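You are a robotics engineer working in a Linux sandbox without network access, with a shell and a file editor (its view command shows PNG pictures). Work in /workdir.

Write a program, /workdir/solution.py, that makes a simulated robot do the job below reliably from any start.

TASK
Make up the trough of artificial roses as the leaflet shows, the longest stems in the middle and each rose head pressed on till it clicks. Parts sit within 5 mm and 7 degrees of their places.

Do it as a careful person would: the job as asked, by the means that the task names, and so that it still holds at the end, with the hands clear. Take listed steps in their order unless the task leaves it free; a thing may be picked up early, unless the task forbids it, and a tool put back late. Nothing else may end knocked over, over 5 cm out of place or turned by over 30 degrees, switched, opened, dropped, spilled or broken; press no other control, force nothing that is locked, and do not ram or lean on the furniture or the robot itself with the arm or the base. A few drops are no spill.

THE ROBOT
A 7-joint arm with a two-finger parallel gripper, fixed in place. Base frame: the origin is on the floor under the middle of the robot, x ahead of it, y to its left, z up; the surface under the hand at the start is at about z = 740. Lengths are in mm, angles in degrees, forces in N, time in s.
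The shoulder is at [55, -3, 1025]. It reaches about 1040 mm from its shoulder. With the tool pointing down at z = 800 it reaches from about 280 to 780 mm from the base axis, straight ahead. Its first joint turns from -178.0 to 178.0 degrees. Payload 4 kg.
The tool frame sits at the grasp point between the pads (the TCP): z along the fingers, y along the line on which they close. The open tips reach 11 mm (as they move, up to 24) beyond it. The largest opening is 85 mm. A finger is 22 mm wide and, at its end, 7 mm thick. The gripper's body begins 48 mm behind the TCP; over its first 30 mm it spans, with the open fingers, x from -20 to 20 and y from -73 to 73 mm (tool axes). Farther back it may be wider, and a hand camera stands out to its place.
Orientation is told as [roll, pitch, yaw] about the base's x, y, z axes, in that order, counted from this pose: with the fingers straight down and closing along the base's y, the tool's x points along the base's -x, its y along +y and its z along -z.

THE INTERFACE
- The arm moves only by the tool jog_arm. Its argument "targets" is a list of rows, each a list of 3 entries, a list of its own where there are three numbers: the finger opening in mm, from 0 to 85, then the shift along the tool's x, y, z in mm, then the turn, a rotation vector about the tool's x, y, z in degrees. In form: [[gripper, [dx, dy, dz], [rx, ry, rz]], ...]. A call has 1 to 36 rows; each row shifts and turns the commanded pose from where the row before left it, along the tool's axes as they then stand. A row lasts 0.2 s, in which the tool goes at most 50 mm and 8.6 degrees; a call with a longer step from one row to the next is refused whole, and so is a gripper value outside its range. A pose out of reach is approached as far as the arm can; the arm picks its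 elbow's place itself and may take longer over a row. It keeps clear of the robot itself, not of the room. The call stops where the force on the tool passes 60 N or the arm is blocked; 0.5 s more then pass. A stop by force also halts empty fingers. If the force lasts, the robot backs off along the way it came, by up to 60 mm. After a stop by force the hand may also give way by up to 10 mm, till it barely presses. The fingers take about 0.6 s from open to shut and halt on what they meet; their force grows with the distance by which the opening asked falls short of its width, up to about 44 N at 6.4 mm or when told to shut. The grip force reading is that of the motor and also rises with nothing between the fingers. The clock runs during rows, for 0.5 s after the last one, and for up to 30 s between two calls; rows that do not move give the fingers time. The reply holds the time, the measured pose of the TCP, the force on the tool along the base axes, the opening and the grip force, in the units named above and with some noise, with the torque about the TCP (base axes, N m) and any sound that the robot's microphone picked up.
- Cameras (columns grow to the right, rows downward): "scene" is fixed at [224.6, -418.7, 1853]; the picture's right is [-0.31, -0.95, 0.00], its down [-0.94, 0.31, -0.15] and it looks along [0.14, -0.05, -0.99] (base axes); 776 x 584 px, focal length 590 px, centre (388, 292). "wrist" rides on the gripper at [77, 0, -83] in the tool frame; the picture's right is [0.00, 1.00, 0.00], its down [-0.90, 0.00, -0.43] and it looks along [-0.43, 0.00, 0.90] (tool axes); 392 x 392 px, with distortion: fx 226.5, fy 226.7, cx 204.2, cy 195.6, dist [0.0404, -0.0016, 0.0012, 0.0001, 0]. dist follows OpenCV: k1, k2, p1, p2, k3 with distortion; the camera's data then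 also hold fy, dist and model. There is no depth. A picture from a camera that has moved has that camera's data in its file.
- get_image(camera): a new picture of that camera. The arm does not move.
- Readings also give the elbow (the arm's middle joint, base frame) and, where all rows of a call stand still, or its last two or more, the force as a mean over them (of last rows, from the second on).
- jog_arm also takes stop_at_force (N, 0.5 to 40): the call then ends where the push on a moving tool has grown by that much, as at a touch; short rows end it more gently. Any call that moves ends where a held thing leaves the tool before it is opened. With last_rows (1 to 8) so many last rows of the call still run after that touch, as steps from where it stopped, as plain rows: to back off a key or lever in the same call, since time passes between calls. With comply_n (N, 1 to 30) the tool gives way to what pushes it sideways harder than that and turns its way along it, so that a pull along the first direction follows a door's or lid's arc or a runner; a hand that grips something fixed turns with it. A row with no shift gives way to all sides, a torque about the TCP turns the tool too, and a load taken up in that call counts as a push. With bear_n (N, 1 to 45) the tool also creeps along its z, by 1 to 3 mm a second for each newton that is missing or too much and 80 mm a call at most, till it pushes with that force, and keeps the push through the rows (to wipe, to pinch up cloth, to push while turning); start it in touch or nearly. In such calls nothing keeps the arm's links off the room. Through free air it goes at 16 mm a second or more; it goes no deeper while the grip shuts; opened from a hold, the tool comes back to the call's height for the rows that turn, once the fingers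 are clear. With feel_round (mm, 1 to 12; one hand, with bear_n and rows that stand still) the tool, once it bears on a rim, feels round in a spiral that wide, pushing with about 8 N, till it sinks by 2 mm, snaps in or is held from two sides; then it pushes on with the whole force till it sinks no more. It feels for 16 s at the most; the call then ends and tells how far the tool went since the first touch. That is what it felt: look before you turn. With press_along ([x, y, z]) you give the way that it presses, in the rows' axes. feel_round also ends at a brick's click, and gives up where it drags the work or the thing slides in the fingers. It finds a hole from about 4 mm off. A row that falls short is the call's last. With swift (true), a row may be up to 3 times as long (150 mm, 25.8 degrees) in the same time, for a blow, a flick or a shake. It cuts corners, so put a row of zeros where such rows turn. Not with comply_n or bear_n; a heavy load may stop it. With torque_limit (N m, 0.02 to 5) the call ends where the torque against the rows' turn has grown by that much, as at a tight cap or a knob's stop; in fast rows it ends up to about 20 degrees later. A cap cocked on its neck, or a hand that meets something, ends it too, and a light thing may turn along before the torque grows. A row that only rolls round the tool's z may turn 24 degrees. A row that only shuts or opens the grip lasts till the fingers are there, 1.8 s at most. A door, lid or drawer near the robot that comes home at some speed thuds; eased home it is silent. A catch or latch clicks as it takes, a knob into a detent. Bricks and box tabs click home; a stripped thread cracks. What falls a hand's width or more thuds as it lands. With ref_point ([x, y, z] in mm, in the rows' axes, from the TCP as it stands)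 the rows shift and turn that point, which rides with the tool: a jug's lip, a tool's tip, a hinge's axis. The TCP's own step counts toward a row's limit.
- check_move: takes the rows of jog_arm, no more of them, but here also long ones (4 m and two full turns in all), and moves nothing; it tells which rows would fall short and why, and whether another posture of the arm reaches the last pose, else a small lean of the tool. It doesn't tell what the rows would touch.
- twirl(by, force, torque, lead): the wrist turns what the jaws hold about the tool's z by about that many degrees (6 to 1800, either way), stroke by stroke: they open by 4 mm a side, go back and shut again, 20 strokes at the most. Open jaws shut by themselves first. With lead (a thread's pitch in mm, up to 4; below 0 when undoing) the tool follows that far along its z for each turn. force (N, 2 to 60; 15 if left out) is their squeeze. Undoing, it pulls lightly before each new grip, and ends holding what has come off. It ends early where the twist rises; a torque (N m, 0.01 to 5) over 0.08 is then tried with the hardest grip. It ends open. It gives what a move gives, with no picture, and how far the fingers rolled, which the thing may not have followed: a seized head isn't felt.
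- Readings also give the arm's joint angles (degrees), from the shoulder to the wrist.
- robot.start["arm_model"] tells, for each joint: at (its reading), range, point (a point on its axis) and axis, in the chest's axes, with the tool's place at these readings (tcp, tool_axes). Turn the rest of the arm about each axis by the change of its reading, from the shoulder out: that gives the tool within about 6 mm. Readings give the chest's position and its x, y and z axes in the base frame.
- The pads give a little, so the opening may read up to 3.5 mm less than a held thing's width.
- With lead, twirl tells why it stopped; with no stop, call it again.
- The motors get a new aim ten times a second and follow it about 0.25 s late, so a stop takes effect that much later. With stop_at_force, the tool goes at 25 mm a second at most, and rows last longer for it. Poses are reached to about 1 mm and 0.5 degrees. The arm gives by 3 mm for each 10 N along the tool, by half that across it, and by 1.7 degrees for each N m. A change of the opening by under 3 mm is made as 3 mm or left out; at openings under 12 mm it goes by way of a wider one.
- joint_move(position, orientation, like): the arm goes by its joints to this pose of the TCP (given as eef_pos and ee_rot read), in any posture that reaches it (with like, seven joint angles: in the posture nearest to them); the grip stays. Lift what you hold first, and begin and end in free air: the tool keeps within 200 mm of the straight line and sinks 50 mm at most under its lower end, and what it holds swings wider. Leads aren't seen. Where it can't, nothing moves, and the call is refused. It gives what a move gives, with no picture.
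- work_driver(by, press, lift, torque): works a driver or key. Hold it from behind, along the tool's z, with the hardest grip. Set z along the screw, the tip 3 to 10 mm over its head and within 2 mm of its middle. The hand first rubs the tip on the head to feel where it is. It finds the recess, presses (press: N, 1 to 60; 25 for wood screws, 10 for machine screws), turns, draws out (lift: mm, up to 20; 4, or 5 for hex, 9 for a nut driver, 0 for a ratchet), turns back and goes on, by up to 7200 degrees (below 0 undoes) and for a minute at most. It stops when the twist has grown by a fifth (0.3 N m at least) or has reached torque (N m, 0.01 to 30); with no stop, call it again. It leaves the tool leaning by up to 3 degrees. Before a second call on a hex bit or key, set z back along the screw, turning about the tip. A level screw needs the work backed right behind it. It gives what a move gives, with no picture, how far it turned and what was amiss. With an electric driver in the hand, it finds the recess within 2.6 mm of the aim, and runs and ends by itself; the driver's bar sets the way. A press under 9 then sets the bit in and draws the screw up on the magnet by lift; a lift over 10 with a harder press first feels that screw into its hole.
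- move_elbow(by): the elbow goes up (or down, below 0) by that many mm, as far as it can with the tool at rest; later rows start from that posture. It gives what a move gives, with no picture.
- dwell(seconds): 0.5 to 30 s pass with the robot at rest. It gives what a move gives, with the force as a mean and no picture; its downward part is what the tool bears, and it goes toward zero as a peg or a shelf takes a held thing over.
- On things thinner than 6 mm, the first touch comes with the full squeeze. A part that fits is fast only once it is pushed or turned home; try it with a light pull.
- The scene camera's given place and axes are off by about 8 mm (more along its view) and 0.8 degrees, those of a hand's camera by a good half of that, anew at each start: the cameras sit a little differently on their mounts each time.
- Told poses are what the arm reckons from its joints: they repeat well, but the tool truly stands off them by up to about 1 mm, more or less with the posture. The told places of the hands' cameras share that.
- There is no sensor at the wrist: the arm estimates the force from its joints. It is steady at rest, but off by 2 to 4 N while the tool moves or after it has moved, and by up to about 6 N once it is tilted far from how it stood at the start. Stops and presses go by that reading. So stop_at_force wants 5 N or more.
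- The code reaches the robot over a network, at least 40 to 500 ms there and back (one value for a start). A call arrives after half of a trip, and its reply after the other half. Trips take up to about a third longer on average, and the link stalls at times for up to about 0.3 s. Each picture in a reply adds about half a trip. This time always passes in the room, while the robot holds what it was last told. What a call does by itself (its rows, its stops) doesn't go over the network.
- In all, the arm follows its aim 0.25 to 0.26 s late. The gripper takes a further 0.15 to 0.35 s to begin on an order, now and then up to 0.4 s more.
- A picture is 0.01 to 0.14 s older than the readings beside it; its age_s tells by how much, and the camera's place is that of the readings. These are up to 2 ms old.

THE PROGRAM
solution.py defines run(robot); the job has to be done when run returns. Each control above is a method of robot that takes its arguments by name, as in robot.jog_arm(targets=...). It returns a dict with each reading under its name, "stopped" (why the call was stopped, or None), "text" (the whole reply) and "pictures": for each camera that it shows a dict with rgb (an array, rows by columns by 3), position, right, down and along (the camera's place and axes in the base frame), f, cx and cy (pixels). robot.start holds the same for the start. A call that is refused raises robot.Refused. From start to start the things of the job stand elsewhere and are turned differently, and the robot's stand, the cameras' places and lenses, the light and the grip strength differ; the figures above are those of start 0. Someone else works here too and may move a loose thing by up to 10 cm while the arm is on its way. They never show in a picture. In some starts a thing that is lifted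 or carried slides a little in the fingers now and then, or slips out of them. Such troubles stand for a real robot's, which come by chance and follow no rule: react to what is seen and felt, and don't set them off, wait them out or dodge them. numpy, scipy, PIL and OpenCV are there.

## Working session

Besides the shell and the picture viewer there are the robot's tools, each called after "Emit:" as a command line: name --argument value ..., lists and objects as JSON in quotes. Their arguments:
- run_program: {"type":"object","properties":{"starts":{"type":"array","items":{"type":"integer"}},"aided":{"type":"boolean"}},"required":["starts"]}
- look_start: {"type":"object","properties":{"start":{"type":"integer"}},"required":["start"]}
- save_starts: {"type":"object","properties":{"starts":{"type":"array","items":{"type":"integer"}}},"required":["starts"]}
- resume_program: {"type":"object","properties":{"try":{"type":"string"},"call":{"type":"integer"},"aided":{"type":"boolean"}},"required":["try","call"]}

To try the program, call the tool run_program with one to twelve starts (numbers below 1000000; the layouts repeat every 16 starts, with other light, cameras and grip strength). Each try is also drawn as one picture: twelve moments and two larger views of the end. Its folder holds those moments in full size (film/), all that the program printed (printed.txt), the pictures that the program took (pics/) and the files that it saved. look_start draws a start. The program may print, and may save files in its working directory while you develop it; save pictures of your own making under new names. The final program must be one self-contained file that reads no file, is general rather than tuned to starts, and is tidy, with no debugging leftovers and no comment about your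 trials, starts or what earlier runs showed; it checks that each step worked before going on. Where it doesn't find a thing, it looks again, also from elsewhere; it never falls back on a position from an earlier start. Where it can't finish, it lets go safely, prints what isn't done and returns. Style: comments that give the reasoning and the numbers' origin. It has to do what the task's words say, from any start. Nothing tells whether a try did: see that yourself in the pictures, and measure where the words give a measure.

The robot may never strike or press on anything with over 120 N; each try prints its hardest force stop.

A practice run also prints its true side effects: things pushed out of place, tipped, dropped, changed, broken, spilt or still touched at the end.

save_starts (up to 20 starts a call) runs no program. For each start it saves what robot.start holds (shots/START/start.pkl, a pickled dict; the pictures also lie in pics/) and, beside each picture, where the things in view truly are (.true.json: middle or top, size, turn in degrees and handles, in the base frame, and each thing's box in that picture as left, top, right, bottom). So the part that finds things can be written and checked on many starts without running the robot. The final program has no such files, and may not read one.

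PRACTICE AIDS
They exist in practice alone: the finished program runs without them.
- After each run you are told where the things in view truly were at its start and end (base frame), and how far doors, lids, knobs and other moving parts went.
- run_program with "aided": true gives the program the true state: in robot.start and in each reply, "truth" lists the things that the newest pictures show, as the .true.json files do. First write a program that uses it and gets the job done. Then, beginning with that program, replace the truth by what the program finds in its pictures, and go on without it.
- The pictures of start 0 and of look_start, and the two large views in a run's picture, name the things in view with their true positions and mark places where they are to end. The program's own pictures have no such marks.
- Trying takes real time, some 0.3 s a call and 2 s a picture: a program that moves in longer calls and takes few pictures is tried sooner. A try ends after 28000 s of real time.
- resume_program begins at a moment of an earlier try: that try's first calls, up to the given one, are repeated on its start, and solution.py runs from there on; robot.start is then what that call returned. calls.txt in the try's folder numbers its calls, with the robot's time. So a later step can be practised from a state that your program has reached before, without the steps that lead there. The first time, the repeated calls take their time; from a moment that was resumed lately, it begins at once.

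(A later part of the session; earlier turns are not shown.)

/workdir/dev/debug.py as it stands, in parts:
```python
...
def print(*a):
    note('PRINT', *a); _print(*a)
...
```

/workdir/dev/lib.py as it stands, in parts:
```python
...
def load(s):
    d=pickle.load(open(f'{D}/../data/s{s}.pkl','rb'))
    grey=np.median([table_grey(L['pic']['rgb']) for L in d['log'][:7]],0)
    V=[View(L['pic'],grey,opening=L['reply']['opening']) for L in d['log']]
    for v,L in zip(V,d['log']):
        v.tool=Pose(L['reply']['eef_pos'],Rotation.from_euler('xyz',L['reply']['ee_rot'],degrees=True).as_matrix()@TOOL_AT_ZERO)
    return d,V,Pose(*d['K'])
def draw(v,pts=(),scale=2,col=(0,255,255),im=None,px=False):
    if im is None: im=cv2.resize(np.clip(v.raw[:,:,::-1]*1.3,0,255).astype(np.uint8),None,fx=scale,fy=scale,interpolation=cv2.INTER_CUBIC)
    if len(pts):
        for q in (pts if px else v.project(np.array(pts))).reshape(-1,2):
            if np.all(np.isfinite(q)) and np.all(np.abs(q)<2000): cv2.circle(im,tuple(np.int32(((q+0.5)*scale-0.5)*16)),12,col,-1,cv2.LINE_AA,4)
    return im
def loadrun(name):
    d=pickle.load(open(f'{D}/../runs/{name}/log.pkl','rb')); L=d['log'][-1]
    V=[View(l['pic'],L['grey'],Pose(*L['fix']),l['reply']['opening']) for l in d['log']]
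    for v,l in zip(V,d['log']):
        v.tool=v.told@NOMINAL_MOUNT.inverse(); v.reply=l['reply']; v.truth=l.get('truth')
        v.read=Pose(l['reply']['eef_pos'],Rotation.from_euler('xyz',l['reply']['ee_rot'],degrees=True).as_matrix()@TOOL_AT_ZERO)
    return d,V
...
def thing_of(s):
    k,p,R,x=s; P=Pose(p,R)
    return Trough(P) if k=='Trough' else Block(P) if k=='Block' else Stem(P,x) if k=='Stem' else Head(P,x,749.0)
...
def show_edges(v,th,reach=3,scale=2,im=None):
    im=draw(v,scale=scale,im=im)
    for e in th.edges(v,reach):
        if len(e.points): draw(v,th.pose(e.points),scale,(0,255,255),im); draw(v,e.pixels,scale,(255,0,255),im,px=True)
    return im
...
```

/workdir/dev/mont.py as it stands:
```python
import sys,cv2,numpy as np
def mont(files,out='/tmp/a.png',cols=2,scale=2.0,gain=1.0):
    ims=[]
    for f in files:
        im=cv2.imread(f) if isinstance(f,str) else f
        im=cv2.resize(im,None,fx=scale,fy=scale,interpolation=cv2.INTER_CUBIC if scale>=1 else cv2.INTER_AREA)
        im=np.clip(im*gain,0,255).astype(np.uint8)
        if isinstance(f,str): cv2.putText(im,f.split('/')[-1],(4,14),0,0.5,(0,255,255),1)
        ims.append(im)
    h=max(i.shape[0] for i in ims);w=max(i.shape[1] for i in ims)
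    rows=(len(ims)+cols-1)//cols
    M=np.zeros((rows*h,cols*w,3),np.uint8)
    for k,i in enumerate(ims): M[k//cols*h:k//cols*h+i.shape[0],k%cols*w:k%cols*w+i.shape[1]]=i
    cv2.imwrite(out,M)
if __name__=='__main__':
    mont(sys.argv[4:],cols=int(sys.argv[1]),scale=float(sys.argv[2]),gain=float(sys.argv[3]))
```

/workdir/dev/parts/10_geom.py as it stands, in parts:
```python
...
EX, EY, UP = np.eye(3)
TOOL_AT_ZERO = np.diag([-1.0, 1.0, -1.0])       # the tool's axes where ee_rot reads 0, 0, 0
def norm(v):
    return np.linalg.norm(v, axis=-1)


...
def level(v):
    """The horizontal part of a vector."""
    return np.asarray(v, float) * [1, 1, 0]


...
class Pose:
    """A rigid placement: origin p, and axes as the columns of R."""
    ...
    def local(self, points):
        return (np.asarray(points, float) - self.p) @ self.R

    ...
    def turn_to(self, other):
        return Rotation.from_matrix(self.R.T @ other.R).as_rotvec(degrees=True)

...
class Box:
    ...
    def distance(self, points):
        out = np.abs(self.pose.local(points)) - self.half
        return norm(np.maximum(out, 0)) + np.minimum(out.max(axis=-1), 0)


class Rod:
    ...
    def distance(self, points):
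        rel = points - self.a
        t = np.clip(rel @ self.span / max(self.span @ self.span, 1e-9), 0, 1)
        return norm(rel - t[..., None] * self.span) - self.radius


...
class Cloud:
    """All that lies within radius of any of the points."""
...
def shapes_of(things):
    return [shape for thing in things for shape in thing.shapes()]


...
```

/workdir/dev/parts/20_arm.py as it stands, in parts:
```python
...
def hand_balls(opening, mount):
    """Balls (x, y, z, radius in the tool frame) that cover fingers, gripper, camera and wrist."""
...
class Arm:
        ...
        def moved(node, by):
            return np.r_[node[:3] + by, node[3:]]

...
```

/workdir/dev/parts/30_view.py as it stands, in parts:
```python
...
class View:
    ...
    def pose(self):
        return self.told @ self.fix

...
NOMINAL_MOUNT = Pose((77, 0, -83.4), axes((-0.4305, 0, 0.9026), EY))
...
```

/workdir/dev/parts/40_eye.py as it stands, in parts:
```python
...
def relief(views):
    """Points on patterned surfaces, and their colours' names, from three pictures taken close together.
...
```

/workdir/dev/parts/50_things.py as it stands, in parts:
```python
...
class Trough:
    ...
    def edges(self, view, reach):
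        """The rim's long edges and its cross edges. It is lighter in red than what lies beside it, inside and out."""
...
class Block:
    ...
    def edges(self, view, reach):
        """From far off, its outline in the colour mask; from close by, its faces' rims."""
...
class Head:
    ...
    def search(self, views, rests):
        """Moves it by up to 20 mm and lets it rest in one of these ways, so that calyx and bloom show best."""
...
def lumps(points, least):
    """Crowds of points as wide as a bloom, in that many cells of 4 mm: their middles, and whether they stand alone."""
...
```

```bash
cd /workdir; cat > /tmp/v.py <<'E'
import sys; sys.path.insert(0,'/workdir/dev')
from lib import *
d,V=loadrun('030_start106')
print(d['log'][-1]['grey'])
for i in range(len(V)): print(i,V[i].pose.p.round(),np.round(V[i].reply['joint angles']),end=' | ') if i in (14,15,18,21,24,25,26,27,28,29,30,31,32,33,34,35,36,43,44) else None
print()
for t in d['track'][100:110]+d['track'][148:160]: print(t[0],t[1],t[3]['eef_pos'],t[3]['ee_rot'],t[3]['joint angles'])
ims=[draw(V[i],scale=1) for i in (1,7,15,18,21,28,34,36)]
cv2.imwrite('/tmp/a.png',np.vstack([np.hstack(ims[:4]),np.hstack(ims[4:])]))
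E
python3 /tmp/v.py
```

```text
[116.72882 131.88525 140.13187]
14 [ 365.  -40. 1128.] [  -8.   20.   23.   93.  -38.   93. -141.] | 15 [ 516.   51. 1100.] [-24.  23. -22.  88.  -2.  74.  82.] | 18 [ 550.   -9. 1100.] [-6. 19. -6. 87.  2. 80. -1.] | 21 [ 550.   -9. 1099.] [ 15.  32.   9.  70.  -0.  89. -86.] | 24 [ 442. -285. 1003.] [ -5.  38.  21.  88.  10.  73. -81.] | 25 [ 211. -370.  971.] [-51.  25.  24. 105. -33.  59. -72.] | 26 [ 383. -507.  884.] [-66.  60.  -1.  55. -17.  98.   7.] | 27 [ 495. -442.  885.] [-43.  65.   4.  40.   0. 109.   3.] | 28 [ 159. -100. 1015.] [ -18.   23.   26.  124.  -14.   78. -117.] | 29 [ 161.  157. 1016.] [  69.   28.   -2.  116.   -2.   80. -134.] | 30 [291.  29. 850.] [-10.  44. -13. 118.   3.  77.  12.] | 31 [291.  28. 847.] [-10.  45. -13. 118.   3.  77.  12.] | 32 [121. 232. 847.] [ 72.  40.  -0. 122.   3.  69.  18.] | 33 [243. 161. 848.] [ 53.  40.  15. 122.  -7.  70.   6.] | 34 [ 50. 232. 848.] [ 83.  45.  -9. 117.  10.  78.  23.] | 35 [149.  88. 984.] [ 29.  29. -16. 126.  15.  70. 136.] | 36 [ 680. -496.  973.] [-44.  62.   8.  41. -23.  42. 127.] | 43 [ 603. -521.  847.] [ -47.   66.   14.   53.  -77.   40. -115.] | 44 [-159.  294.  998.] [-176.   80.   93.   90.  -30.  106.  -50.] | 
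101 get_image None None None
102 jog_arm [126.0, 111.6, 861.4] [-11.6, -49.5, -97.7] [67.1, 38.4, 4.0, 122.0, 1.0, 70.1, 13.3]
103 jog_arm [92.8, 131.4, 867.6] [-36.8, -49.7, -38.4] [83.4, 45.0, -9.1, 116.8, 9.8, 78.1, 23.1]
104 move_elbow [92.8, 131.3, 867.6] [-36.7, -49.7, -38.6] [83.3, 44.9, -9.1, 116.8, 9.7, 78.1, 23.1]
105 get_image None None None
106 jog_arm [73.0, 335.0, 869.6] [-50.9, -21.3, -5.4] [82.5, 58.2, -21.2, 75.5, 16.4, 104.3, 56.6]
107 move_elbow [73.4, 335.8, 868.9] [-50.7, -21.4, -5.4] [86.3, 56.9, -13.6, 75.7, 12.9, 103.0, 61.1]
108 jog_arm [139.6, 161.0, 881.1] [-43.4, 14.7, -0.2] [52.2, 37.8, -24.8, 114.3, 12.5, 77.5, 99.1]
109 move_elbow [139.7, 161.8, 881.2] [-43.6, 14.6, -0.2] [57.1, 36.7, -17.9, 114.3, 10.0, 76.8, 103.0]
110 jog_arm [185.3, 41.7, 889.4] [-32.9, 31.1, 2.8] [28.5, 29.3, -15.9, 126.4, 14.5, 70.4, 136.0]
149 jog_arm [-144.4, 232.9, 907.1] [43.7, 30.7, -132.2] [-175.4, 80.2, 92.9, 90.0, -29.5, 106.1, -49.9]
150 move_elbow [-144.8, 232.7, 906.0] [43.8, 30.7, -132.3] [-175.5, 80.2, 92.7, 89.8, -29.5, 106.1, -50.2]
151 get_image None None None
152 jog_arm [-144.3, 233.6, 906.1] [43.2, 30.6, -132.6] [-175.4, 80.0, 92.8, 90.2, -29.7, 105.7, -50.2]
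153 move_elbow [-144.3, 233.6, 906.2] [43.2, 30.7, -132.5] [-175.4, 77.9, 90.0, 90.2, -28.2, 104.3, -52.7]
154 jog_arm [-144.3, 233.6, 906.1] [43.2, 30.7, -132.5] [-175.4, 77.9, 90.1, 90.2, -28.2, 104.3, -52.7]
155 jog_arm [-150.7, 238.4, 912.9] [40.9, 30.5, -133.2] [-175.3, 78.9, 93.8, 89.5, -30.1, 105.7, -50.5]
156 move_elbow [-150.9, 238.4, 913.0] [40.9, 30.5, -133.2] [-175.2, 76.9, 91.2, 89.5, -28.7, 104.3, -52.9]
157 jog_arm [-150.8, 238.4, 912.9] [40.9, 30.5, -133.2] [-175.2, 76.9, 91.2, 89.5, -28.7, 104.3, -52.8]
158 jog_arm [-157.3, 242.5, 919.3] [38.6, 29.8, -134.4] [-175.4, 76.6, 93.4, 88.8, -30.0, 105.2, -51.9]
159 move_elbow [-157.2, 242.3, 919.2] [38.7, 29.8, -134.3] [-175.4, 73.8, 89.6, 88.9, -28.0, 103.3, -55.2]
160 jog_arm [-157.2, 242.4, 919.1] [38.6, 29.8, -134.3] [-175.4, 73.8, 89.6, 88.9, -28.0, 103.3, -55.2]
```

View /tmp/a.png

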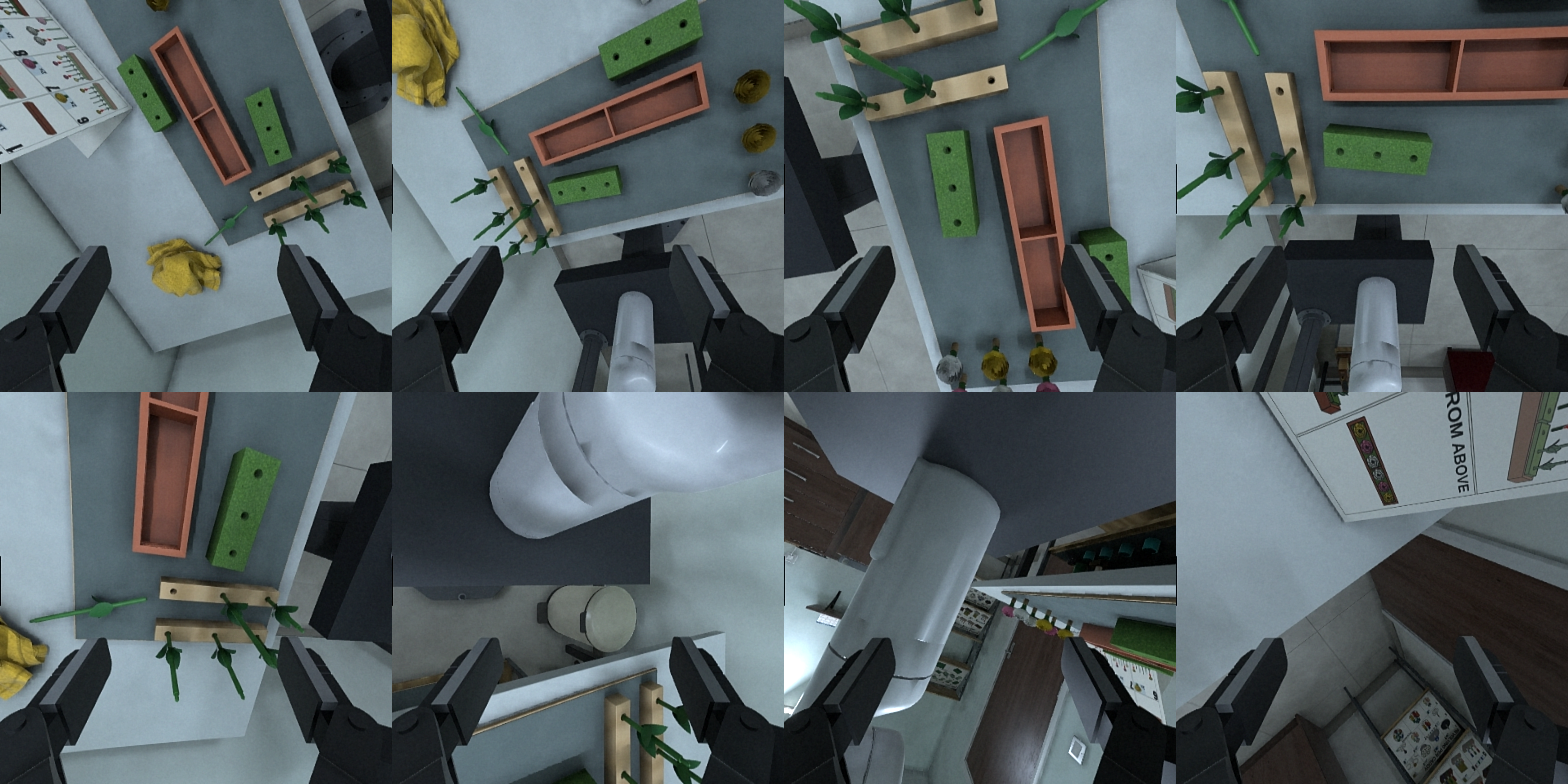

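View /workdir/runs/030_start106/film.png

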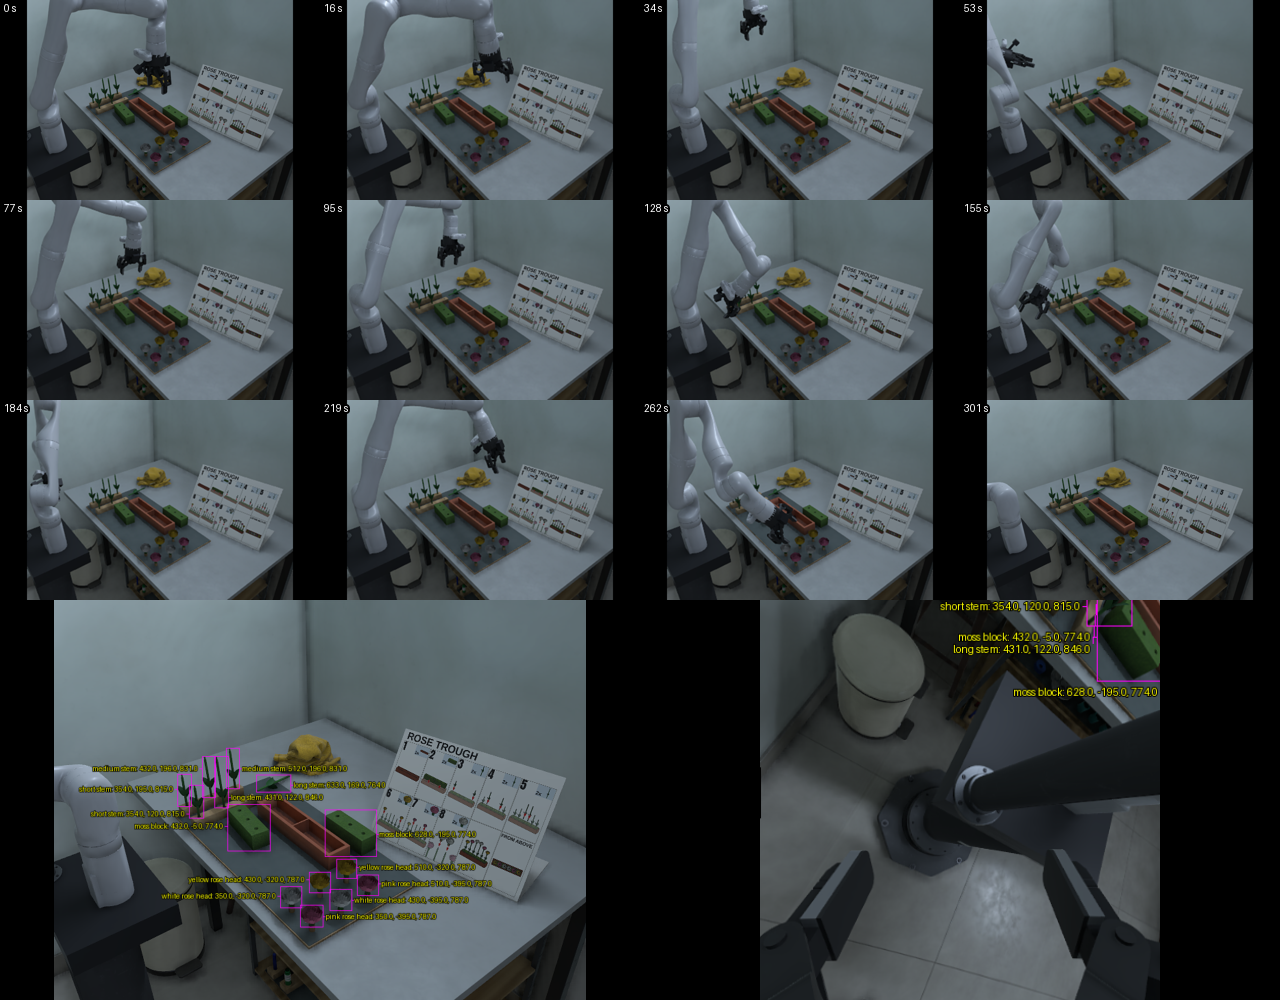

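```bash
cd /workdir; cat > /tmp/v.py <<'E'
import sys; sys.path.insert(0,'/workdir/dev')
from lib import *
d,V=loadrun('030_start106')
f=[f for f in d['fits'] if 'survey' in f][0]; tr=thing_of(f['survey'][0]); table=738.7
ground=Pose(level(tr.pose.p)+table*UP,tr.pose.R)
for i in range(15): print(i,ground.local(V[i].pose.p).round(),np.round(V[i].reply['joint angles']))
same=lambda i:norm(V[i].pose.turn_to(V[i+1].pose))<1 and norm(V[i].pose.turn_to(V[i+2].pose))<1
K=[i for i in range(12) if same(i)]; print(K)
P=[relief(V[k:k+3]) for k in K]
pts=np.vstack([p[0] for p in P]); col=np.concatenate([p[1] for p in P])
known=shapes_of([thing_of(s) for s in f['survey'][:9]])+[Box(Pose(p,R),2*h) for p,R,h in f['fixed'][1:]]+[Cloud(f['clutter'],4)]
keep=(np.abs(pts[:,2]-table-70)<55)&~np.isin(col,('green','wood'))&(norm(pts-ground.p)<700)
keep[keep]=distance(known,pts[keep])>14
for m,a in lumps(pts[keep],45): print(ground.local(m).round(),a)
ims=[draw(V[k],scale=1) for k in K]
cv2.imwrite('/tmp/a.png',np.hstack(ims))
E
python3 /tmp/v.py; grep -n "def crowd_middle" -A12 dev/parts/*.py | cut -d- -f3-;  grep -n "def find_board" -A22 dev/parts/*.py | cut -d- -f3-
```

```text
0 [ 240. -130.  509.] [ -26.   28.   18.   49.   -4.   97. -119.]
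1 [-57. -71. 565.] [  12.   19.    6.   54.   10.  104. -124.]
2 [250.  -3. 486.] [-56.  34. -14.  48.  -6.  90.  85.]
3 [252. -48. 486.] [-61.  29. -14.  56.  -8.  88.  89.]
4 [205.  -5. 486.] [-54.  28. -14.  58.  -7.  86.  82.]
5 [113.  28. 486.] [-32.  21.  -5.  65. -10.  93.   6.]
6 [131. -13. 486.] [-36.  17.  -4.  70. -11.  92.  11.]
7 [ 71.  10. 486.] [-29.  16.  -6.  72. -10.  90.   2.]
8 [-130.    4.  486.] [ 21.  22.  19.  60. -13.  95. -86.]
9 [-91. -19. 486.] [ 18.  17.  20.  67. -12.  93. -81.]
10 [-154.  -34.  486.] [ 26.  17.  18.  68. -11.  92. -90.]
11 [-92. -12. 436.] [ 16.  20.  19.  72. -15.  90. -78.]
12 [-467.  -78.  437.] [ 63.  29.  -1.  75.  37.  90. -61.]
13 [-366. -282.  389.] [  94.   22.   -2.  123.   57.   82. -143.]
14 [ -60. -171.  390.] [  -8.   20.   23.   93.  -38.   93. -141.]
[2, 5, 8]
[ 218. -107.   60.] True
[221. -26.  59.] True
[ 219. -187.   58.] True
[ -79. -217.   23.] False
[ 298. -192.   53.] True
[296. -27.  56.] True
[-151. -212.   22.] True
[287. -95.  49.] False
[-135.  -50.   24.] False
[-153.  105.   20.] False
[-330.   57.   18.] True
[-217.  108.   20.] False
[  82. -226.   21.] False
[ 158. -209.   23.] False
[  5. -53.  24.] True
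[314.  97.  21.] True
[-306.  120.   24.] False
[  15. -228.   22.] False
[-158. -133.   28.] True
[-73. -53.  24.] False
[-203.   15.   47.] False
[129. -53.  24.] True
[-88. 106.  20.] True
dev/parts/10_geom.py:148:def crowd_middle(points, radius):
    """The middle of the fullest neighbourhood of that radius."""
    cells = 12.0 * np.unique(np.rint(np.array(points) / 12), axis=0)
    near = max(cKDTree(cells).query_ball_point(cells, radius), key=len)
    return np.percentile(cells[near], (2, 98), axis=0).mean(axis=0)
dev/parts/50_things.py:113:def find_board(views, ground):
    """The kit's board, 660 by 340 by 9: a dark rectangle on the light table, near the pose ground."""
    cells = ground(grid(np.arange(-600, 600, 4), np.arange(-400, 400, 4), [9]))[:, :, 0]
    looks = [view.at(np.where(view.unmasked() & ~grown(view.mask("any"), 1), view.rgb[..., 1], np.nan),
                     view.project(cells), np.nan) for view in views]
    light = np.ma.median(np.ma.masked_invalid(looks), axis=0).filled(0.55)
    _, cell, yaw = best_rectangle(np.clip(0.55 - light, -0.15, 0.15), (165, 85), 3, np.arange(-30, 31, 1.0))
    return Box(Pose(cells[cell] - 4.5 * UP, ground.R @ turn(UP, yaw)), (660, 340, 9))


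def find_racks(views, board):
    """The two wooden bars on the board, 28 by 200 by 28, in which the stems come."""
    cells = board.pose(grid(np.arange(-340, 340, 2), np.arange(-180, 180, 2), [4.5 + 28]))[:, :, 0]
    verdicts = Witnesses(views, "wood").verdicts(cells)
    wood, racks = np.where((verdicts < 0).any(axis=0), -1, (verdicts > 0).mean(axis=0)), []
    for _ in range(2):
        _, cell, _ = best_rectangle(wood, (15, 101), 5, [0])
        racks.append(Box(Pose(cells[cell] - 14 * UP, board.pose.R), (30, 202, 28)))
        wood[racks[-1].distance(cells) < 12] = -1
    return racks


class Block:
```

View /tmp/a.png

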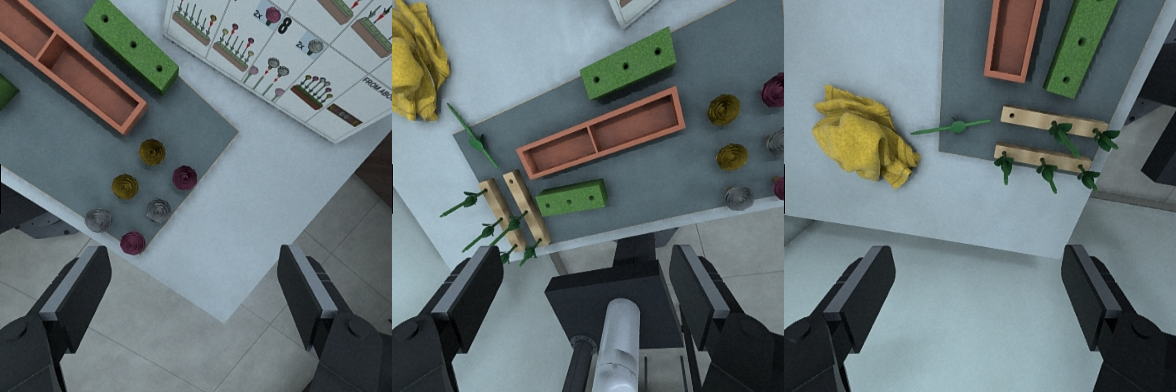

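```bash
cd /workdir; cat > dev/extent.py <<'E'
import sys; sys.path.insert(0,'/workdir/dev')
from lib import *
for run in sys.argv[1:]:
    run=run.split('/')[-1]
    d=pickle.load(open(f'runs/{run}/log.pkl','rb'))
    f=[f for f in d['fits'] if 'survey' in f][0]; p,R,h=f['fixed'][0]; K=Pose(p,R)
    B=hand_balls(85,NOMINAL_MOUNT); lo=[];hi=[]
    for t in d['track']:
        r=t[3]
        if r['eef_pos'] is None: continue
        T=Pose(r['eef_pos'],Rotation.from_euler('xyz',r['ee_rot'],degrees=True).as_matrix()@TOOL_AT_ZERO)
        L=K.local(T(B[:,:3])); lo.append((*(L-B[:,3:]).min(0),t[0])); hi.append((*(L+B[:,3:]).max(0),t[0]))
    lo,hi=np.array(lo),np.array(hi)
    print(run,'base',K.local((0,0,740)).round()[:2],'umin',np.sort(lo[:,0])[[0,2,5,15]].round(),int(lo[lo[:,0].argmin(),3]),'umax',hi[:,0].max().round(),'v',lo[:,1].min().round(),hi[:,1].max().round())
E
python3 dev/extent.py runs/030_start* runs/024_start*
```

```text
030_start100 base [  51. -585.] umin [-637. -570. -513. -447.] 34 umax 575.0 v -524.0 280.0
030_start101 base [-101. -586.] umin [-677. -676. -673. -583.] 124 umax 597.0 v -572.0 222.0
030_start102 base [ -51. -586.] umin [-678. -614. -578. -453.] 37 umax 579.0 v -529.0 229.0
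030_start103 base [ -50. -535.] umin [-620. -620. -590. -486.] 252 umax 572.0 v -498.0 222.0
030_start104 base [  -0. -584.] umin [-638. -633. -584. -447.] 195 umax 628.0 v -544.0 243.0
030_start105 base [ -98. -587.] umin [-725. -725. -684. -634.] 360 umax 382.0 v -602.0 150.0
030_start106 base [-100. -480.] umin [-739. -612. -559. -514.] 107 umax 564.0 v -998.0 256.0
030_start107 base [   0. -481.] umin [-640. -640. -611. -473.] 219 umax 563.0 v -525.0 326.0
030_start108 base [ -47. -535.] umin [-677. -591. -582. -480.] 384 umax 538.0 v -553.0 278.0
030_start109 base [  54. -536.] umin [-646. -635. -600. -467.] 288 umax 631.0 v -560.0 337.0
030_start110 base [  -1. -585.] umin [-651. -651. -588. -527.] 218 umax 580.0 v -544.0 279.0
030_start111 base [  50. -584.] umin [-639. -614. -594. -429.] 179 umax 627.0 v -555.0 278.0
024_start32 base [ -50. -632.] umin [-587. -579. -520. -433.] 26 umax 573.0 v -524.0 217.0
024_start33 base [  50. -535.] umin [-610. -590. -563. -433.] 146 umax 485.0 v -564.0 243.0
024_start34 base [  99. -585.] umin [-596. -568. -539. -440.] 191 umax 625.0 v -558.0 320.0
024_start35 base [   3. -635.] umin [-584. -515. -480. -433.] 29 umax 624.0 v -557.0 213.0
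024_start36 base [  50. -585.] umin [-656. -655. -572. -458.] 222 umax 627.0 v -532.0 281.0
024_start37 base [-101. -584.] umin [-695. -675. -674. -670.] 232 umax 564.0 v -565.0 223.0
024_start38 base [ -51. -586.] umin [-640. -610. -539. -431.] 172 umax 481.0 v -498.0 223.0
024_start39 base [ -50. -531.] umin [-640. -639. -596. -504.] 267 umax 452.0 v -584.0 226.0
024_start40 base [   1. -586.] umin [-653. -652. -645. -519.] 214 umax 632.0 v -547.0 236.0
024_start41 base [-100. -584.] umin [-726. -691. -605. -501.] 231 umax 542.0 v -575.0 270.0
024_start42 base [ -96. -481.] umin [-642. -607. -604. -527.] 225 umax 608.0 v -521.0 294.0
024_start44 base [ -50. -536.] umin [-694. -694. -660. -513.] 283 umax 455.0 v -498.0 278.0
```

```bash
cd /workdir; for r in 101 109; do echo == $r; sed -n '/===== set_plumb/,$p' runs/030_start$r/notes.txt | grep -E "lean|PRINT|grip|jog" | cut -c1-190; done; echo == 104; grep -B8 "PRINT Setback" runs/030_start104/notes.txt | cut -c1-190; python3 dev/lean.py 030_start100 030_start101 030_start102 030_start103 030_start104 030_start107 030_start108 030_start109 030_start110 030_start111
```

```text
== 101
[695|p170] lean 0 [] +2 short stem err[-1.3  3.7  0.6] t0.8/0 off [1.6 0.3] [[-0.8, -0.8]]
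[701|p172] lean 1 [] +2 medium stem err[ 4.4 -0.7  0.7] t0.7/0 off [0.9 1.9] [[-0.8, -0.3]]
[707|p174] lean 2 [] +2 long stem err[0.5 4.2 0.7] t0.4/0 off [0.3 2.1] [[-0.5, -1.0]]
[713|p176] lean 3 [] +2 long stem err[ 3.3 -3.8  0.1] t2.8/2 off [10.5  5. ] [[-1.9, -1.1]]
[728|p179] lean 3 [] +2 long stem err[ 1.3 -3.2  1.1] t1.6/2 off [-2.2  5.6] [[-0.2, -0.7]]
[744|p182] lean 3 [] +2 long stem err[ 2.4 -3.7  0.2] t0.8/2 off [ 3.7 -0.2] [[-1.1, -1.0]]
[751|p184] lean 4 [] +2 medium stem err[-4.8 -2.9  1. ] t3.6/0 off [7.6 7.5] [[-2.1, -3.0]]
[764|p187] lean 4 [] +2 medium stem err[-5.8 -3.4  1.1] t2.6/2 off [7.6 2.7] [[-1.2, -1.2]]
[784|p190] lean 4 [] +2 medium stem err[-5.2 -3.2  0.1] t3.0/2 off [3.9 8.5] [[-2.5, -2.0]]
[784|p190] PRINT Setback: the pink rose head stands 9.4 mm out of plumb.
[820|p203] lean 4 [] +2 medium stem err[-4.3 -2.3 -0.5] t0.8/2 off [-1.8 -1. ] [[-0.6, 1.8]]
[831|p207] lean 5 [] +4 short stem err[-3.7 -1.7  0.5] t2.2/0 off [-0.1 -4.5] [[1.0, 2.4]]
[846|p210] lean 5 [] +2 short stem err[-4.3 -2.4 -0.5] t0.2/2 off [-0.1  0.5] [[-0.7, 1.1]]
[848|p210] PRINT The trough is made up.
== 109
[559|p139] lean 0 [] +4 short stem err[ 3.8 -4.4  0.6] t0.4/0 off [1.  0.1] [[-1.3, 1.4]]
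[568|p141] lean 1 [] +2 medium stem err[3.1 2.9 0.4] t0.7/0 off [-1.  -1.8] [[-0.5, 2.0]]
[577|p143] lean 2 [] +2 long stem err[2.6 2.9 0.3] t0.5/0 off [-1.7 -0.8] [[-0.6, 1.3]]
[586|p145] lean 3 [] +2 long stem err[ 5.  -2.   0.2] t0.3/0 off [-0.5 -0.8] [[-0.6, 0.8]]
[594|p147] lean 4 [] +2 medium stem err[ 4.5 -2.8  0. ] t0.7/1 off [-0.6  1.6] [[-1.0, 0.7]]
[609|p151] lean 5 [] +4 short stem err[ 2.8 -4.3  0.4] t1.6/0 off [ 1.1 -3.4] [[-1.3, 2.3]]
[623|p154] lean 5 [] +2 short stem err[ 2.2 -3.1  0.7] t2.8/1 off [-5.1 -3.3] [[0.9, 1.0]]
[644|p159] lean 5 [] +4 short stem err[ 2.8 -3.9 -0.5] t2.6/1 off [ 2.1 -5.1] [[-1.1, 1.9]]
[644|p159] PRINT Setback: the yellow rose head stands 5.6 mm out of plumb.
[682|p174] lean 5 [] +4 short stem err[ 2.1 -3.7 -0.8] t1.5/1 off [-0.1 -3.3] [[1.0, 0.6]]
[683|p174] PRINT The trough is made up.
== 104
[625|p162] measure 94 [161, 162] trough err[2.3 4.2 0.7] t0.0/0 q0.93 moved 4.6
[625|p162] lean 3 [] +2 long stem err[4.4 1.4 1.2] t0.4/0 off [-3.  -2.1] [[0.4, -1.2]]
[642|p165] measure 95 [164, 165] trough err[6.2 8.1 0.8] t0.0/0 q0.52 moved 5.6
[642|p165] lean 3 [] +2 long stem err[5.7 2.3 1.3] t2.0/0 off [-6.4 -7. ] [[0.7, 0.5]]
[662|p168] measure 96 [167, 168] trough err[22.2 22.5  0.6] t0.0/0 q0.52 moved 21.4
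[667|p170] measure FAILED 97 [167, 168, 169, 170] trough err[22.2 22.5  0.6] t0.0/0
[676|p172] measure FAILED 98 [167, 168, 169, 170, 171, 172] trough err[22.2 22.5  0.6] t0.0/0
[676|p172] lean 3 [] +6 long stem err[15.8  7.2  2.1] t2.5/2 off [-10.5 -11.7] [[-8.8, -1.7]]
[676|p172] PRINT Setback: the long stem does not show in its place.
00 final [0.9, 0.0, 0.9, 1.9, 0.0, 3.6] 
   5: 575(-2,-3) 592H(-2,-3) 607(-2,-3) 626H(-2,-3) 641(-1,-4)
01 final [0.1, 1.4, 1.9, 5.7, 4.1, 3.1] 
   3: 686(-3,4) 718(1,-1) 719(4,-5) 734(4,3) 757(6,0) 
   4: 651(0,0) 670H(0,0) 685(1,1) 757(2,4) 770(2,-4) 
   5: 639H(1,1) 657(1,1) 674H(1,1) 690(1,1) 836(1,-3)
02 final [0.9, 0.0, 0.9, 0.9, 1.0, 0.9]
03 final [0.1, 0.0, 4.5, 1.9, 1.0, 0.1] 
   2: 469(1,-1) 487H(1,-0) 504(1,-0) 534(-0,-3) 536(-2,-4)
04 final [0.9, 1.0, 0.9, 0.9, 0.0, 1.3]
07 final [0.9, 1.0, 0.9, 2.2, 0.0, 0.1]
08 final [0.9, 0.0, 0.9, 1.4, 1.4, 0.9]
09 final [1.3, 0.0, 0.9, 0.9, 3.2, 2.8] 
   4: 495H(-1,-1) 496H(-2,-2) 512(-1,-3) 527H(-1,-3) 541(-1,-3)
10 final [0.9, 0.0, 0.1, 0.1, 1.4, 0.1]
11 final [1.3, 1.4, 1.9, 0.1, 3.2, 0.9] 
   4: 460H(1,-3) 476(1,-4) 495H(1,-4) 505H(-1,-3) 506(-1,-3)
```

```bash
cd /workdir; cat dev/tr2.py; python3 dev/tr2.py 030_start101 713 772 | cut -c1-230
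```

```text
import pickle,numpy as np,sys
d=pickle.load(open(f'/workdir/runs/{sys.argv[1]}/log.pkl','rb'))
a,b=int(sys.argv[2]),int(sys.argv[3]); last=[]
for c,n,tr,r in d['track']:
    if c>b: break
    ch=[]
    for t in tr or []:
        t.setdefault('tilt',0); t.setdefault('yaw',0); k=min((k for k in last if k['name']==t['name']),key=lambda k:np.linalg.norm(np.subtract(k['centre'],t['centre'])),default=None)
        dv=np.subtract(t['centre'],k['centre']) if k else None
        if k is None or np.linalg.norm(dv)>45: last.append(t); continue
        if np.linalg.norm(dv)>1.1 or abs(t['tilt']-k['tilt'])>1 or abs(t['yaw']-k['yaw'])>2:
            ch.append(f"{t['name'][:3]+t['name'].split()[-1][0]}{np.int32(t['centre']).tolist()}d{np.int32(dv).tolist()}t{t['tilt']}".replace(' ','')); last.remove(k); last.append(t)
    if c>=a and r['clock'] is not None: print(c,n[:3],r['eef_pos'],np.round(r['ee_rot']).astype(int).tolist(),r['opening'],np.round(r['force']).astype(int).tolist(),*ch)
714 jog [246.5, -430.2, 977.4] [-58, -9, 58] 62.1 [0, 1, 0]
715 jog [266.5, -415.8, 996.0] [-27, 19, 98] 62.1 [0, 1, 0]
716 jog [358.2, -543.7, 1034.0] [0, 0, 90] 62.1 [1, 0, 1]
718 jog [358.7, -544.5, 985.3] [0, 0, 90] 62.1 [0, 1, 1] lons[359,-537,865]d[-2,-1,-1]t0 whih[361,-540,970]d[-6,0,0]t0
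719 jog [358.0, -544.6, 984.6] [0, 0, 90] 46.8 [0, 0, 1] lons[357,-537,865]d[-2,0,0]t2 whih[356,-539,970]d[-5,1,0]t2
720 jog [358.0, -544.7, 984.6] [0, 0, 90] 46.8 [0, 0, 1]
721 jog [357.9, -544.7, 984.6] [0, 0, 90] 62.1 [0, 0, 1]
722 jog [358.3, -545.1, 1030.1] [0, 0, 90] 62.1 [1, 0, 1]
723 jog [260.9, -559.0, 1027.5] [-11, 1, 74] 62.1 [0, 0, 0]
724 jog [245.1, -567.5, 991.0] [-24, -34, 47] 62.1 [-1, -1, -1]
726 jog [254.8, -479.4, 986.4] [39, -25, -82] 62.1 [0, 2, 1]
727 mov [254.7, -479.5, 985.9] [39, -25, -82] 62.1 [0, 2, 1]
729 jog [254.7, -479.5, 986.0] [39, -25, -82] 62.1 [0, 2, 1]
730 jog [283.3, -473.6, 1027.5] [-17, -17, 27] 62.1 [1, 0, 0]
731 jog [358.6, -544.0, 1033.0] [0, 0, -165] 62.1 [-2, 1, 1]
733 jog [358.8, -544.2, 984.1] [0, 0, -165] 62.1 [0, 0, 0]
734 jog [358.7, -544.0, 984.1] [0, 0, -165] 46.8 [0, 0, 0] lons[359,-539,866]d[2,-2,1]t2 whih[361,-545,970]d[5,-6,0]t2
735 jog [358.7, -544.0, 984.0] [0, 0, -165] 46.8 [0, 0, 0]
736 jog [358.7, -544.0, 984.0] [0, 0, -165] 62.1 [0, 0, 0]
737 jog [358.6, -544.3, 1028.8] [0, 0, -165] 62.1 [1, -1, 0]
738 jog [376.7, -422.9, 993.3] [6, -38, -106] 62.1 [-2, 0, 0]
740 jog [327.4, -403.5, 983.9] [22, 9, -170] 62.1 [1, 0, 0]
741 jog [279.5, -405.4, 972.1] [-21, 31, 114] 62.1 [-1, 1, 0]
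742 jog [235.7, -423.9, 961.2] [-60, 8, 68] 62.1 [-1, 2, 0]
743 mov [235.6, -423.9, 961.4] [-60, 8, 68] 62.1 [0, 2, 0]
745 jog [191.4, -465.9, 942.1] [-61, 8, 68] 62.1 [-3, 2, 0]
746 mov [191.6, -465.8, 942.2] [-61, 8, 68] 62.1 [-3, 2, 0]
748 jog [215.7, -467.9, 978.5] [-28, 29, 85] 62.1 [1, 1, 0]
749 jog [232.4, -469.7, 1005.0] [23, 16, 159] 62.1 [-1, 1, 1]
750 jog [313.7, -460.8, 987.1] [28, -40, -132] 62.1 [-1, 2, 0]
752 jog [313.3, -460.8, 987.1] [28, -40, -132] 62.1 [-1, 2, 0]
753 jog [309.2, -484.2, 1008.5] [24, 24, 156] 62.1 [-1, 2, -1]
754 jog [319.7, -582.1, 1004.7] [0, -20, 15] 62.1 [0, 1, 1]
756 jog [318.8, -582.9, 954.2] [0, -20, 15] 62.1 [0, 0, 1]
757 jog [318.8, -582.9, 954.4] [0, -20, 15] 46.8 [-1, 0, 1] lons[357,-539,865]d[-2,0,-1]t2 meds[330,-576,850]d[0,-1,0]t2 whih[358,-544,970]d[-3,1,0]t2 pinh[327,-580,940]d[1,-4,0]t2
758 jog [318.8, -582.9, 954.3] [0, -20, 15] 46.8 [-1, 0, 1]
759 jog [318.8, -582.9, 954.4] [0, -20, 15] 62.1 [0, 0, 1]
760 jog [303.7, -587.3, 997.0] [0, -20, 15] 62.1 [0, 2, 0]
761 jog [204.1, -589.7, 980.6] [22, -35, -23] 62.1 [0, 0, 1]
763 jog [230.1, -481.8, 964.0] [54, -8, -119] 62.1 [-1, 2, 0]
765 jog [230.1, -481.8, 964.0] [54, -8, -119] 62.1 [-1, 1, 0]
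766 jog [289.2, -500.6, 994.7] [-20, 18, 102] 62.1 [0, 1, 1]
767 jog [320.6, -582.0, 1004.1] [0, 0, -120] 62.1 [0, 0, 1]
769 jog [320.3, -582.0, 954.1] [0, 0, -120] 62.1 [-1, 0, 0]
770 jog [320.5, -582.0, 954.4] [0, 0, -120] 46.8 [-1, 0, 0] meds[328,-574,851]d[-2,2,1]t2 pinh[322,-575,940]d[-5,5,0]t2
771 jog [320.5, -582.0, 954.4] [0, 0, -120] 46.8 [-1, 0, 1]
772 jog [320.5, -582.0, 954.4] [0, 0, -120] 62.1 [-1, 0, 0]
```

```bash
cd /workdir; for r in 101 104 109 103 100 111; do echo == $r; grep -E "measure.*trough" runs/030_start$r/notes.txt | python3 -c "
import sys,re
o=[]
for l in sys.stdin:
    m=re.search(r'\[(\d+)\|.*measure (FAILED )?(\d+) .*err\[\s*(\S+)\s+(\S+)\s+(\S+?)\s*\].*?(q\S+)?( moved.*)?$',l)
    if m: o.append(f\"{m[3]}{'F' if m[2] else ''}({m[4]},{m[5]}){(m[7] or '')[2:]}\")
print(' '.join(o[-26:]))"; done; sed -n '/^class Trough/,/^def find_board/p' dev/parts/50_things.py
```

```text
== 101
52(0.1,0.6).81 59(0.2,-0.5).78 60(0.4,-0.3).78 65(-0.,-0.6).99 66(-0.2,0.4).80 71(-0.4,-0.9).96 72(-0.8,-0.2).66 77(-0.3,-0.3).85 82(0.1,-0.9).87 87(-0.4,-0.3).89 92(-0.6,-0.6).83 97(-0.,-0.9).64 102(-0.2,-0.7).78 103(-1.,0.5).78 104(-1.6,-0.9).74 105F(-1.6,-0.9) 106(-2.2,-3.6).53 107F(-2.2,-3.6) 108F(-2.2,-3.6) 109F(-2.2,-3.6) 110F(-2.2,-3.6) 111F(-2.2,-3.6) 114(-1.1,-0.3).57 115(-0.1,0.7).57 116(-0.1,0.6).52 117(-1.5,-1.).52
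== 104
51(-0.8,1.3).87 54(-0.3,1.3).89 57(-0.4,1.4).88 58(-0.3,1.5).78 63F(-0.3,1.5) 68(-0.3,1.6).87 69(-0.4,1.6).93 74(0.7,1.4).89 79(-0.6,1.8).89 84(0.1,0.5).66 89(-0.4,1.2).75 90(0.2,1.1).93 91(0.3,1.4).95 92(0.,1.5).93 93(-0.8,0.8).69 94(2.3,4.2).93 95(6.2,8.1).52 96(22.2,22.5).52 97F(22.2,22.5) 98F(22.2,22.5) 101(0.2,1.7).63 102F(0.2,1.7) 103(-0.3,1.).67 104(0.4,1.8).72 105(-0.1,1.1).69 106(0.2,1.4).67
== 109
32(0.7,-1.1).83 37(0.4,-1.5).84 38(0.5,-1.5).62 43(0.5,-2.3).94 44(1.5,-0.7).91 51(0.1,-2.1).87 52F(0.1,-2.1) 57(-0.1,-0.8).74 62(0.1,-1.9).93 67(0.8,-1.9).86 73(0.,-3.).88 78(0.4,-2.7).77 83(1.1,-2.8).85 84(1.2,-1.6).90 85(1.,-1.4).88 86(1.1,-1.).89 87(0.9,-1.).81 88(0.6,-1.5).92 89(0.1,-1.4).95 90(-0.1,-0.2).92 91F(-0.1,-0.2) 92(1.9,1.2).90 93(5.4,4.4).72 94F(5.4,4.4) 97(0.6,-1.5).68 98(0.3,-1.3).72
== 103
14(0.3,0.1).88 19(0.7,-0.1).00 20(0.8,-0.2).95 25(0.2,-0.1).74 26(0.4,-0.3).97 31(0.6,-0.4).00 32(0.3,0.5).93 37(0.4,-0.2).98 38(0.6,-0.1).66 43(0.8,-0.4).00 44(0.4,0.4).89 49(0.4,-0.5).97 50(-0.1,-0.1).93 55(0.1,-0.).60 60(0.5,0.5).97 65(0.8,1.4).82 70(0.4,0.8).77 75(0.7,0.5).73 80(0.5,1.6).82 81(1.1,1.).89 82(0.8,1.4).87 83(0.7,1.3).92 84(0.5,1.1).86 85(0.2,1.).86 86(0.4,0.7).93 87(1.2,1.).89
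== 100
16(0.4,0.9).95 18(0.,-0.3).96 23(-0.3,-0.).86 24(-0.4,0.3).98 31(-0.3,-0.3).80 32(-0.7,-0.3).97 37(-0.5,0.).96 38(-0.5,-0.1).88 45(-0.5,-0.6).78 46(-0.5,-0.3).64 51(0.2,0.2).99 52(-0.6,-0.1).83 57(-0.3,-0.7).85 58(-1.,-0.4).78 63(0.2,-0.2).94 68(-0.2,0.5).89 73(0.5,0.9).89 78(-0.1,0.3).85 83(-0.6,0.6).76 88(-0.2,0.4).78 89(-0.4,0.9).89 90(-0.5,0.7).90 91(-0.4,0.7).80 92(-0.6,0.6).78 93(-0.5,0.4).94 94(0.2,0.5).93
== 111
14(-0.2,1.3).95 19(-0.6,0.7).95 20(-1.,1.).78 25(-1.3,1.5).92 26(-0.6,1.5).98 31(0.1,0.7).99 32(-0.7,1.9).90 37(-1.,0.6).78 38(-0.9,0.8).78 43(-0.1,0.6).95 44(-1.6,1.3).82 49(-0.6,0.5).98 50(-1.3,1.1).92 55(-0.4,0.4).82 60(-0.6,0.).77 65(1.3,1.4).83 70(-1.3,0.6).79 75(-1.1,-1.).64 80(-0.6,-0.).78 81(-0.9,0.7).69 82(-1.3,0.8).82 83(-0.6,1.4).82 84(-1.1,1.).77 85(-1.,0.8).82 86(-1.,1.2).87 87(-0.9,0.8).87
class Trough:
    """Its pose is the middle of the rim, with x along it and y away from the robot."""

    LENGTH, WIDTH, HEIGHT, DEPTH = 324, 70, 46, 38
    BAYS = (-77.15, 77.15)                      # the bays' middles; each is 150.3 by 51.7
    GIVE = (20, 20, 10, 0.001, 0.001, 5)        # it stands level
    BLUR = 0.001
    name = "trough"

    def __init__(self, pose):
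        self.pose, self.screens = pose, []

    def shapes(self):
        return [Box(self.pose.shifted(-self.HEIGHT / 2 * UP), (self.LENGTH, self.WIDTH, self.HEIGHT))]

    def under(self, points):
        """Whether it stands under any of the points."""
        return np.all(np.abs(self.pose.local(points)[..., :2]) < (self.LENGTH / 2, self.WIDTH / 2), axis=-1).any()

    def edges(self, view, reach):
        """The rim's long edges and its cross edges. It is lighter in red than what lies beside it, inside and out."""
        outer = edge_points(rectangle(-162, 162, -35, 35, 0), 6)
        bays = [edge_points(rectangle(x - 75.15, x + 75.15, -25.85, 25.85, 0), 6) * [[[1]], [[1]], [[-1]]] for x in self.BAYS]
        outline = np.concatenate([outer] + bays, axis=1)
        points = self.pose(outline[0])
        here, normal = view.normals(points, outline[1] @ self.pose.R.T, outline[2] @ self.pose.R.T)
        # A wall that shows as a narrow strip would blur into the edge above it.
        wall = np.sum((view.project(points - self.DEPTH * UP) - here) * normal, axis=-1)
        keep = (wall < 0.3) | (wall > 5) | (reach > 4)
        # So would the two edges of the divider, 4 thick, into each other from far off.
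        keep &= (np.abs(outline[0, :, 0]) > 3) | (view.scale(points) > 1)
        keep &= ~hidden(points, view.pose.p, view.screens + self.screens)
        return [Edges(view, self.pose, view.rgb[..., 0], outline[:, keep & (outline[1, :, k] != 0)], reach, 0.02) for k in (0, 1)]

    def landmarks(self, bay):
        return self.pose([(self.BAYS[bay] + x, y, 0) for x in (-80, 0, 80) for y in (-30, 30)])

    def way_in(self, bay, end):
        """Poses that take a block into a bay, which leaves it under 1 mm of play, and down to the pose end.

        Tilted, it dips its lowest corner in, well clear of the walls, and draws that into the bay's
        corner by the divider. The trough is loose and gives way, which takes up 2 mm of error.
        It then comes just off the walls, which would hold it by friction, and levels out.
        """
        out = np.sign(self.BAYS[bay])
        rest = self.pose.inverse() @ end
        corner = rest.p - Block.SIZE / 2 * (out, 1, 1)
        # The corner's distances from the two walls, its height over the rim, and how much of the tilt is left.
        stages = [(3.5, 3.5, 6, 1), (3.5, 3.5, -4.5, 1), (-1.7, -1.4, -4.5, 1), (-0.8, -0.8, -4.5, 1),
                  (-0.8, -0.8, -5.5, 0), (-0.8, -0.8, corner[2], 0)]
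        return [self.pose @ Pose((corner[0] + out * x, corner[1] + y, z)).nudged((0, 0, 0, 9 * tilt, -4.5 * out * tilt, 0))
                @ rest.shifted(-corner) for x, y, z, tilt in stages]

    def refine(self, views):
        """The long edges would fit anywhere along it, so a fair share of the cross edges has to fit too."""
        agreed = fit(self, views, (9, 6, 4, 3, 2), (4, 4, 0.3, 0.001, 0.001, 1.5))
        return min(agreed, 0.28 + agreement([self.edges(view, 2)[1] for view in views], self.pose))

    @classmethod
    def find(cls, view, rim):
        """The trough if the picture shows all of it, and the middle of what clay colour it shows."""
        count, labels, stats, _ = cv2.connectedComponentsWithStats(np.uint8(view.mask("clay")))
        # Moss and leaves may cover most of its top.
        likely, glimpse = view.mask("clay") + 0.6 * view.mask("green"), None
        for k in sorted(range(1, count), key=lambda k: -stats[k, cv2.CC_STAT_AREA])[:5]:
            points = view.on_level(np.argwhere(labels == k)[:, ::-1], rim - cls.HEIGHT / 4)
            middle, sides, _ = cv2.minAreaRect(np.float32(points[:, :2]))
            if len(points) < 150 or norm(middle) > 1000 or min(sides) > 2 * cls.WIDTH:
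                continue
            if abs(max(sides) - cls.LENGTH) < 40:
                cells = grid(*[np.arange(-200, 201, 4)] * 2, [0])[:, :, 0] + (*middle, rim - cls.HEIGHT / 4)
                score, cell, yaw = best_rectangle(view.at(likely, view.project(cells)), (82, 19), 3, range(0, 180, 2))
                x = heading(yaw) * np.sign(np.cross(heading(yaw), cells[cell])[2])
                # Its long wall always shows, and tells best where the ends are.
                along = np.percentile((points - cells[cell]) @ x, (0.5, 99.5)).mean()
                pose = Pose(level(cells[cell]) + along * x + rim * UP, axes(UP, x))
                if score > 0.4 and view.shows(view.project(pose(rectangle(-170, 170, -35, 35, 0)))).all():
                    return cls(pose), None
            if glimpse is None:
                glimpse = np.array([*middle, rim])
        return None, glimpse


def find_board(views, ground):
```

```bash
cd /workdir; cat > /tmp/v.py <<'E'
import sys; sys.path.insert(0,'/workdir/dev')
from lib import *
ims=[]
for run,k in (('030_start104',94),('030_start109',93)):
    d,V=loadrun(run); f=d['fits'][k]; S=[thing_of(s) for s in f['scene']]; tr=thing_of(f['after'][0]); tr.screens=shapes_of(S[1:])
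    for i in f['views'][-2:]:
        ims.append(show_edges(V[i],tr,2,2)); print([(e.expected,len(e.points)) for e in tr.edges(V[i],2)])
cv2.imwrite('/tmp/a.png',cv2.resize(np.vstack([np.hstack(ims[:2]),np.hstack(ims[2:])]),None,fx=.8,fy=.8,interpolation=cv2.INTER_AREA))
E
python3 /tmp/v.py
```

```text
[(np.int64(72), 72), (np.int64(14), 11)]
[(np.int64(99), 92), (np.int64(2), 0)]
[(np.int64(110), 91), (np.int64(21), 20)]
[(np.int64(107), 97), (np.int64(30), 21)]
```

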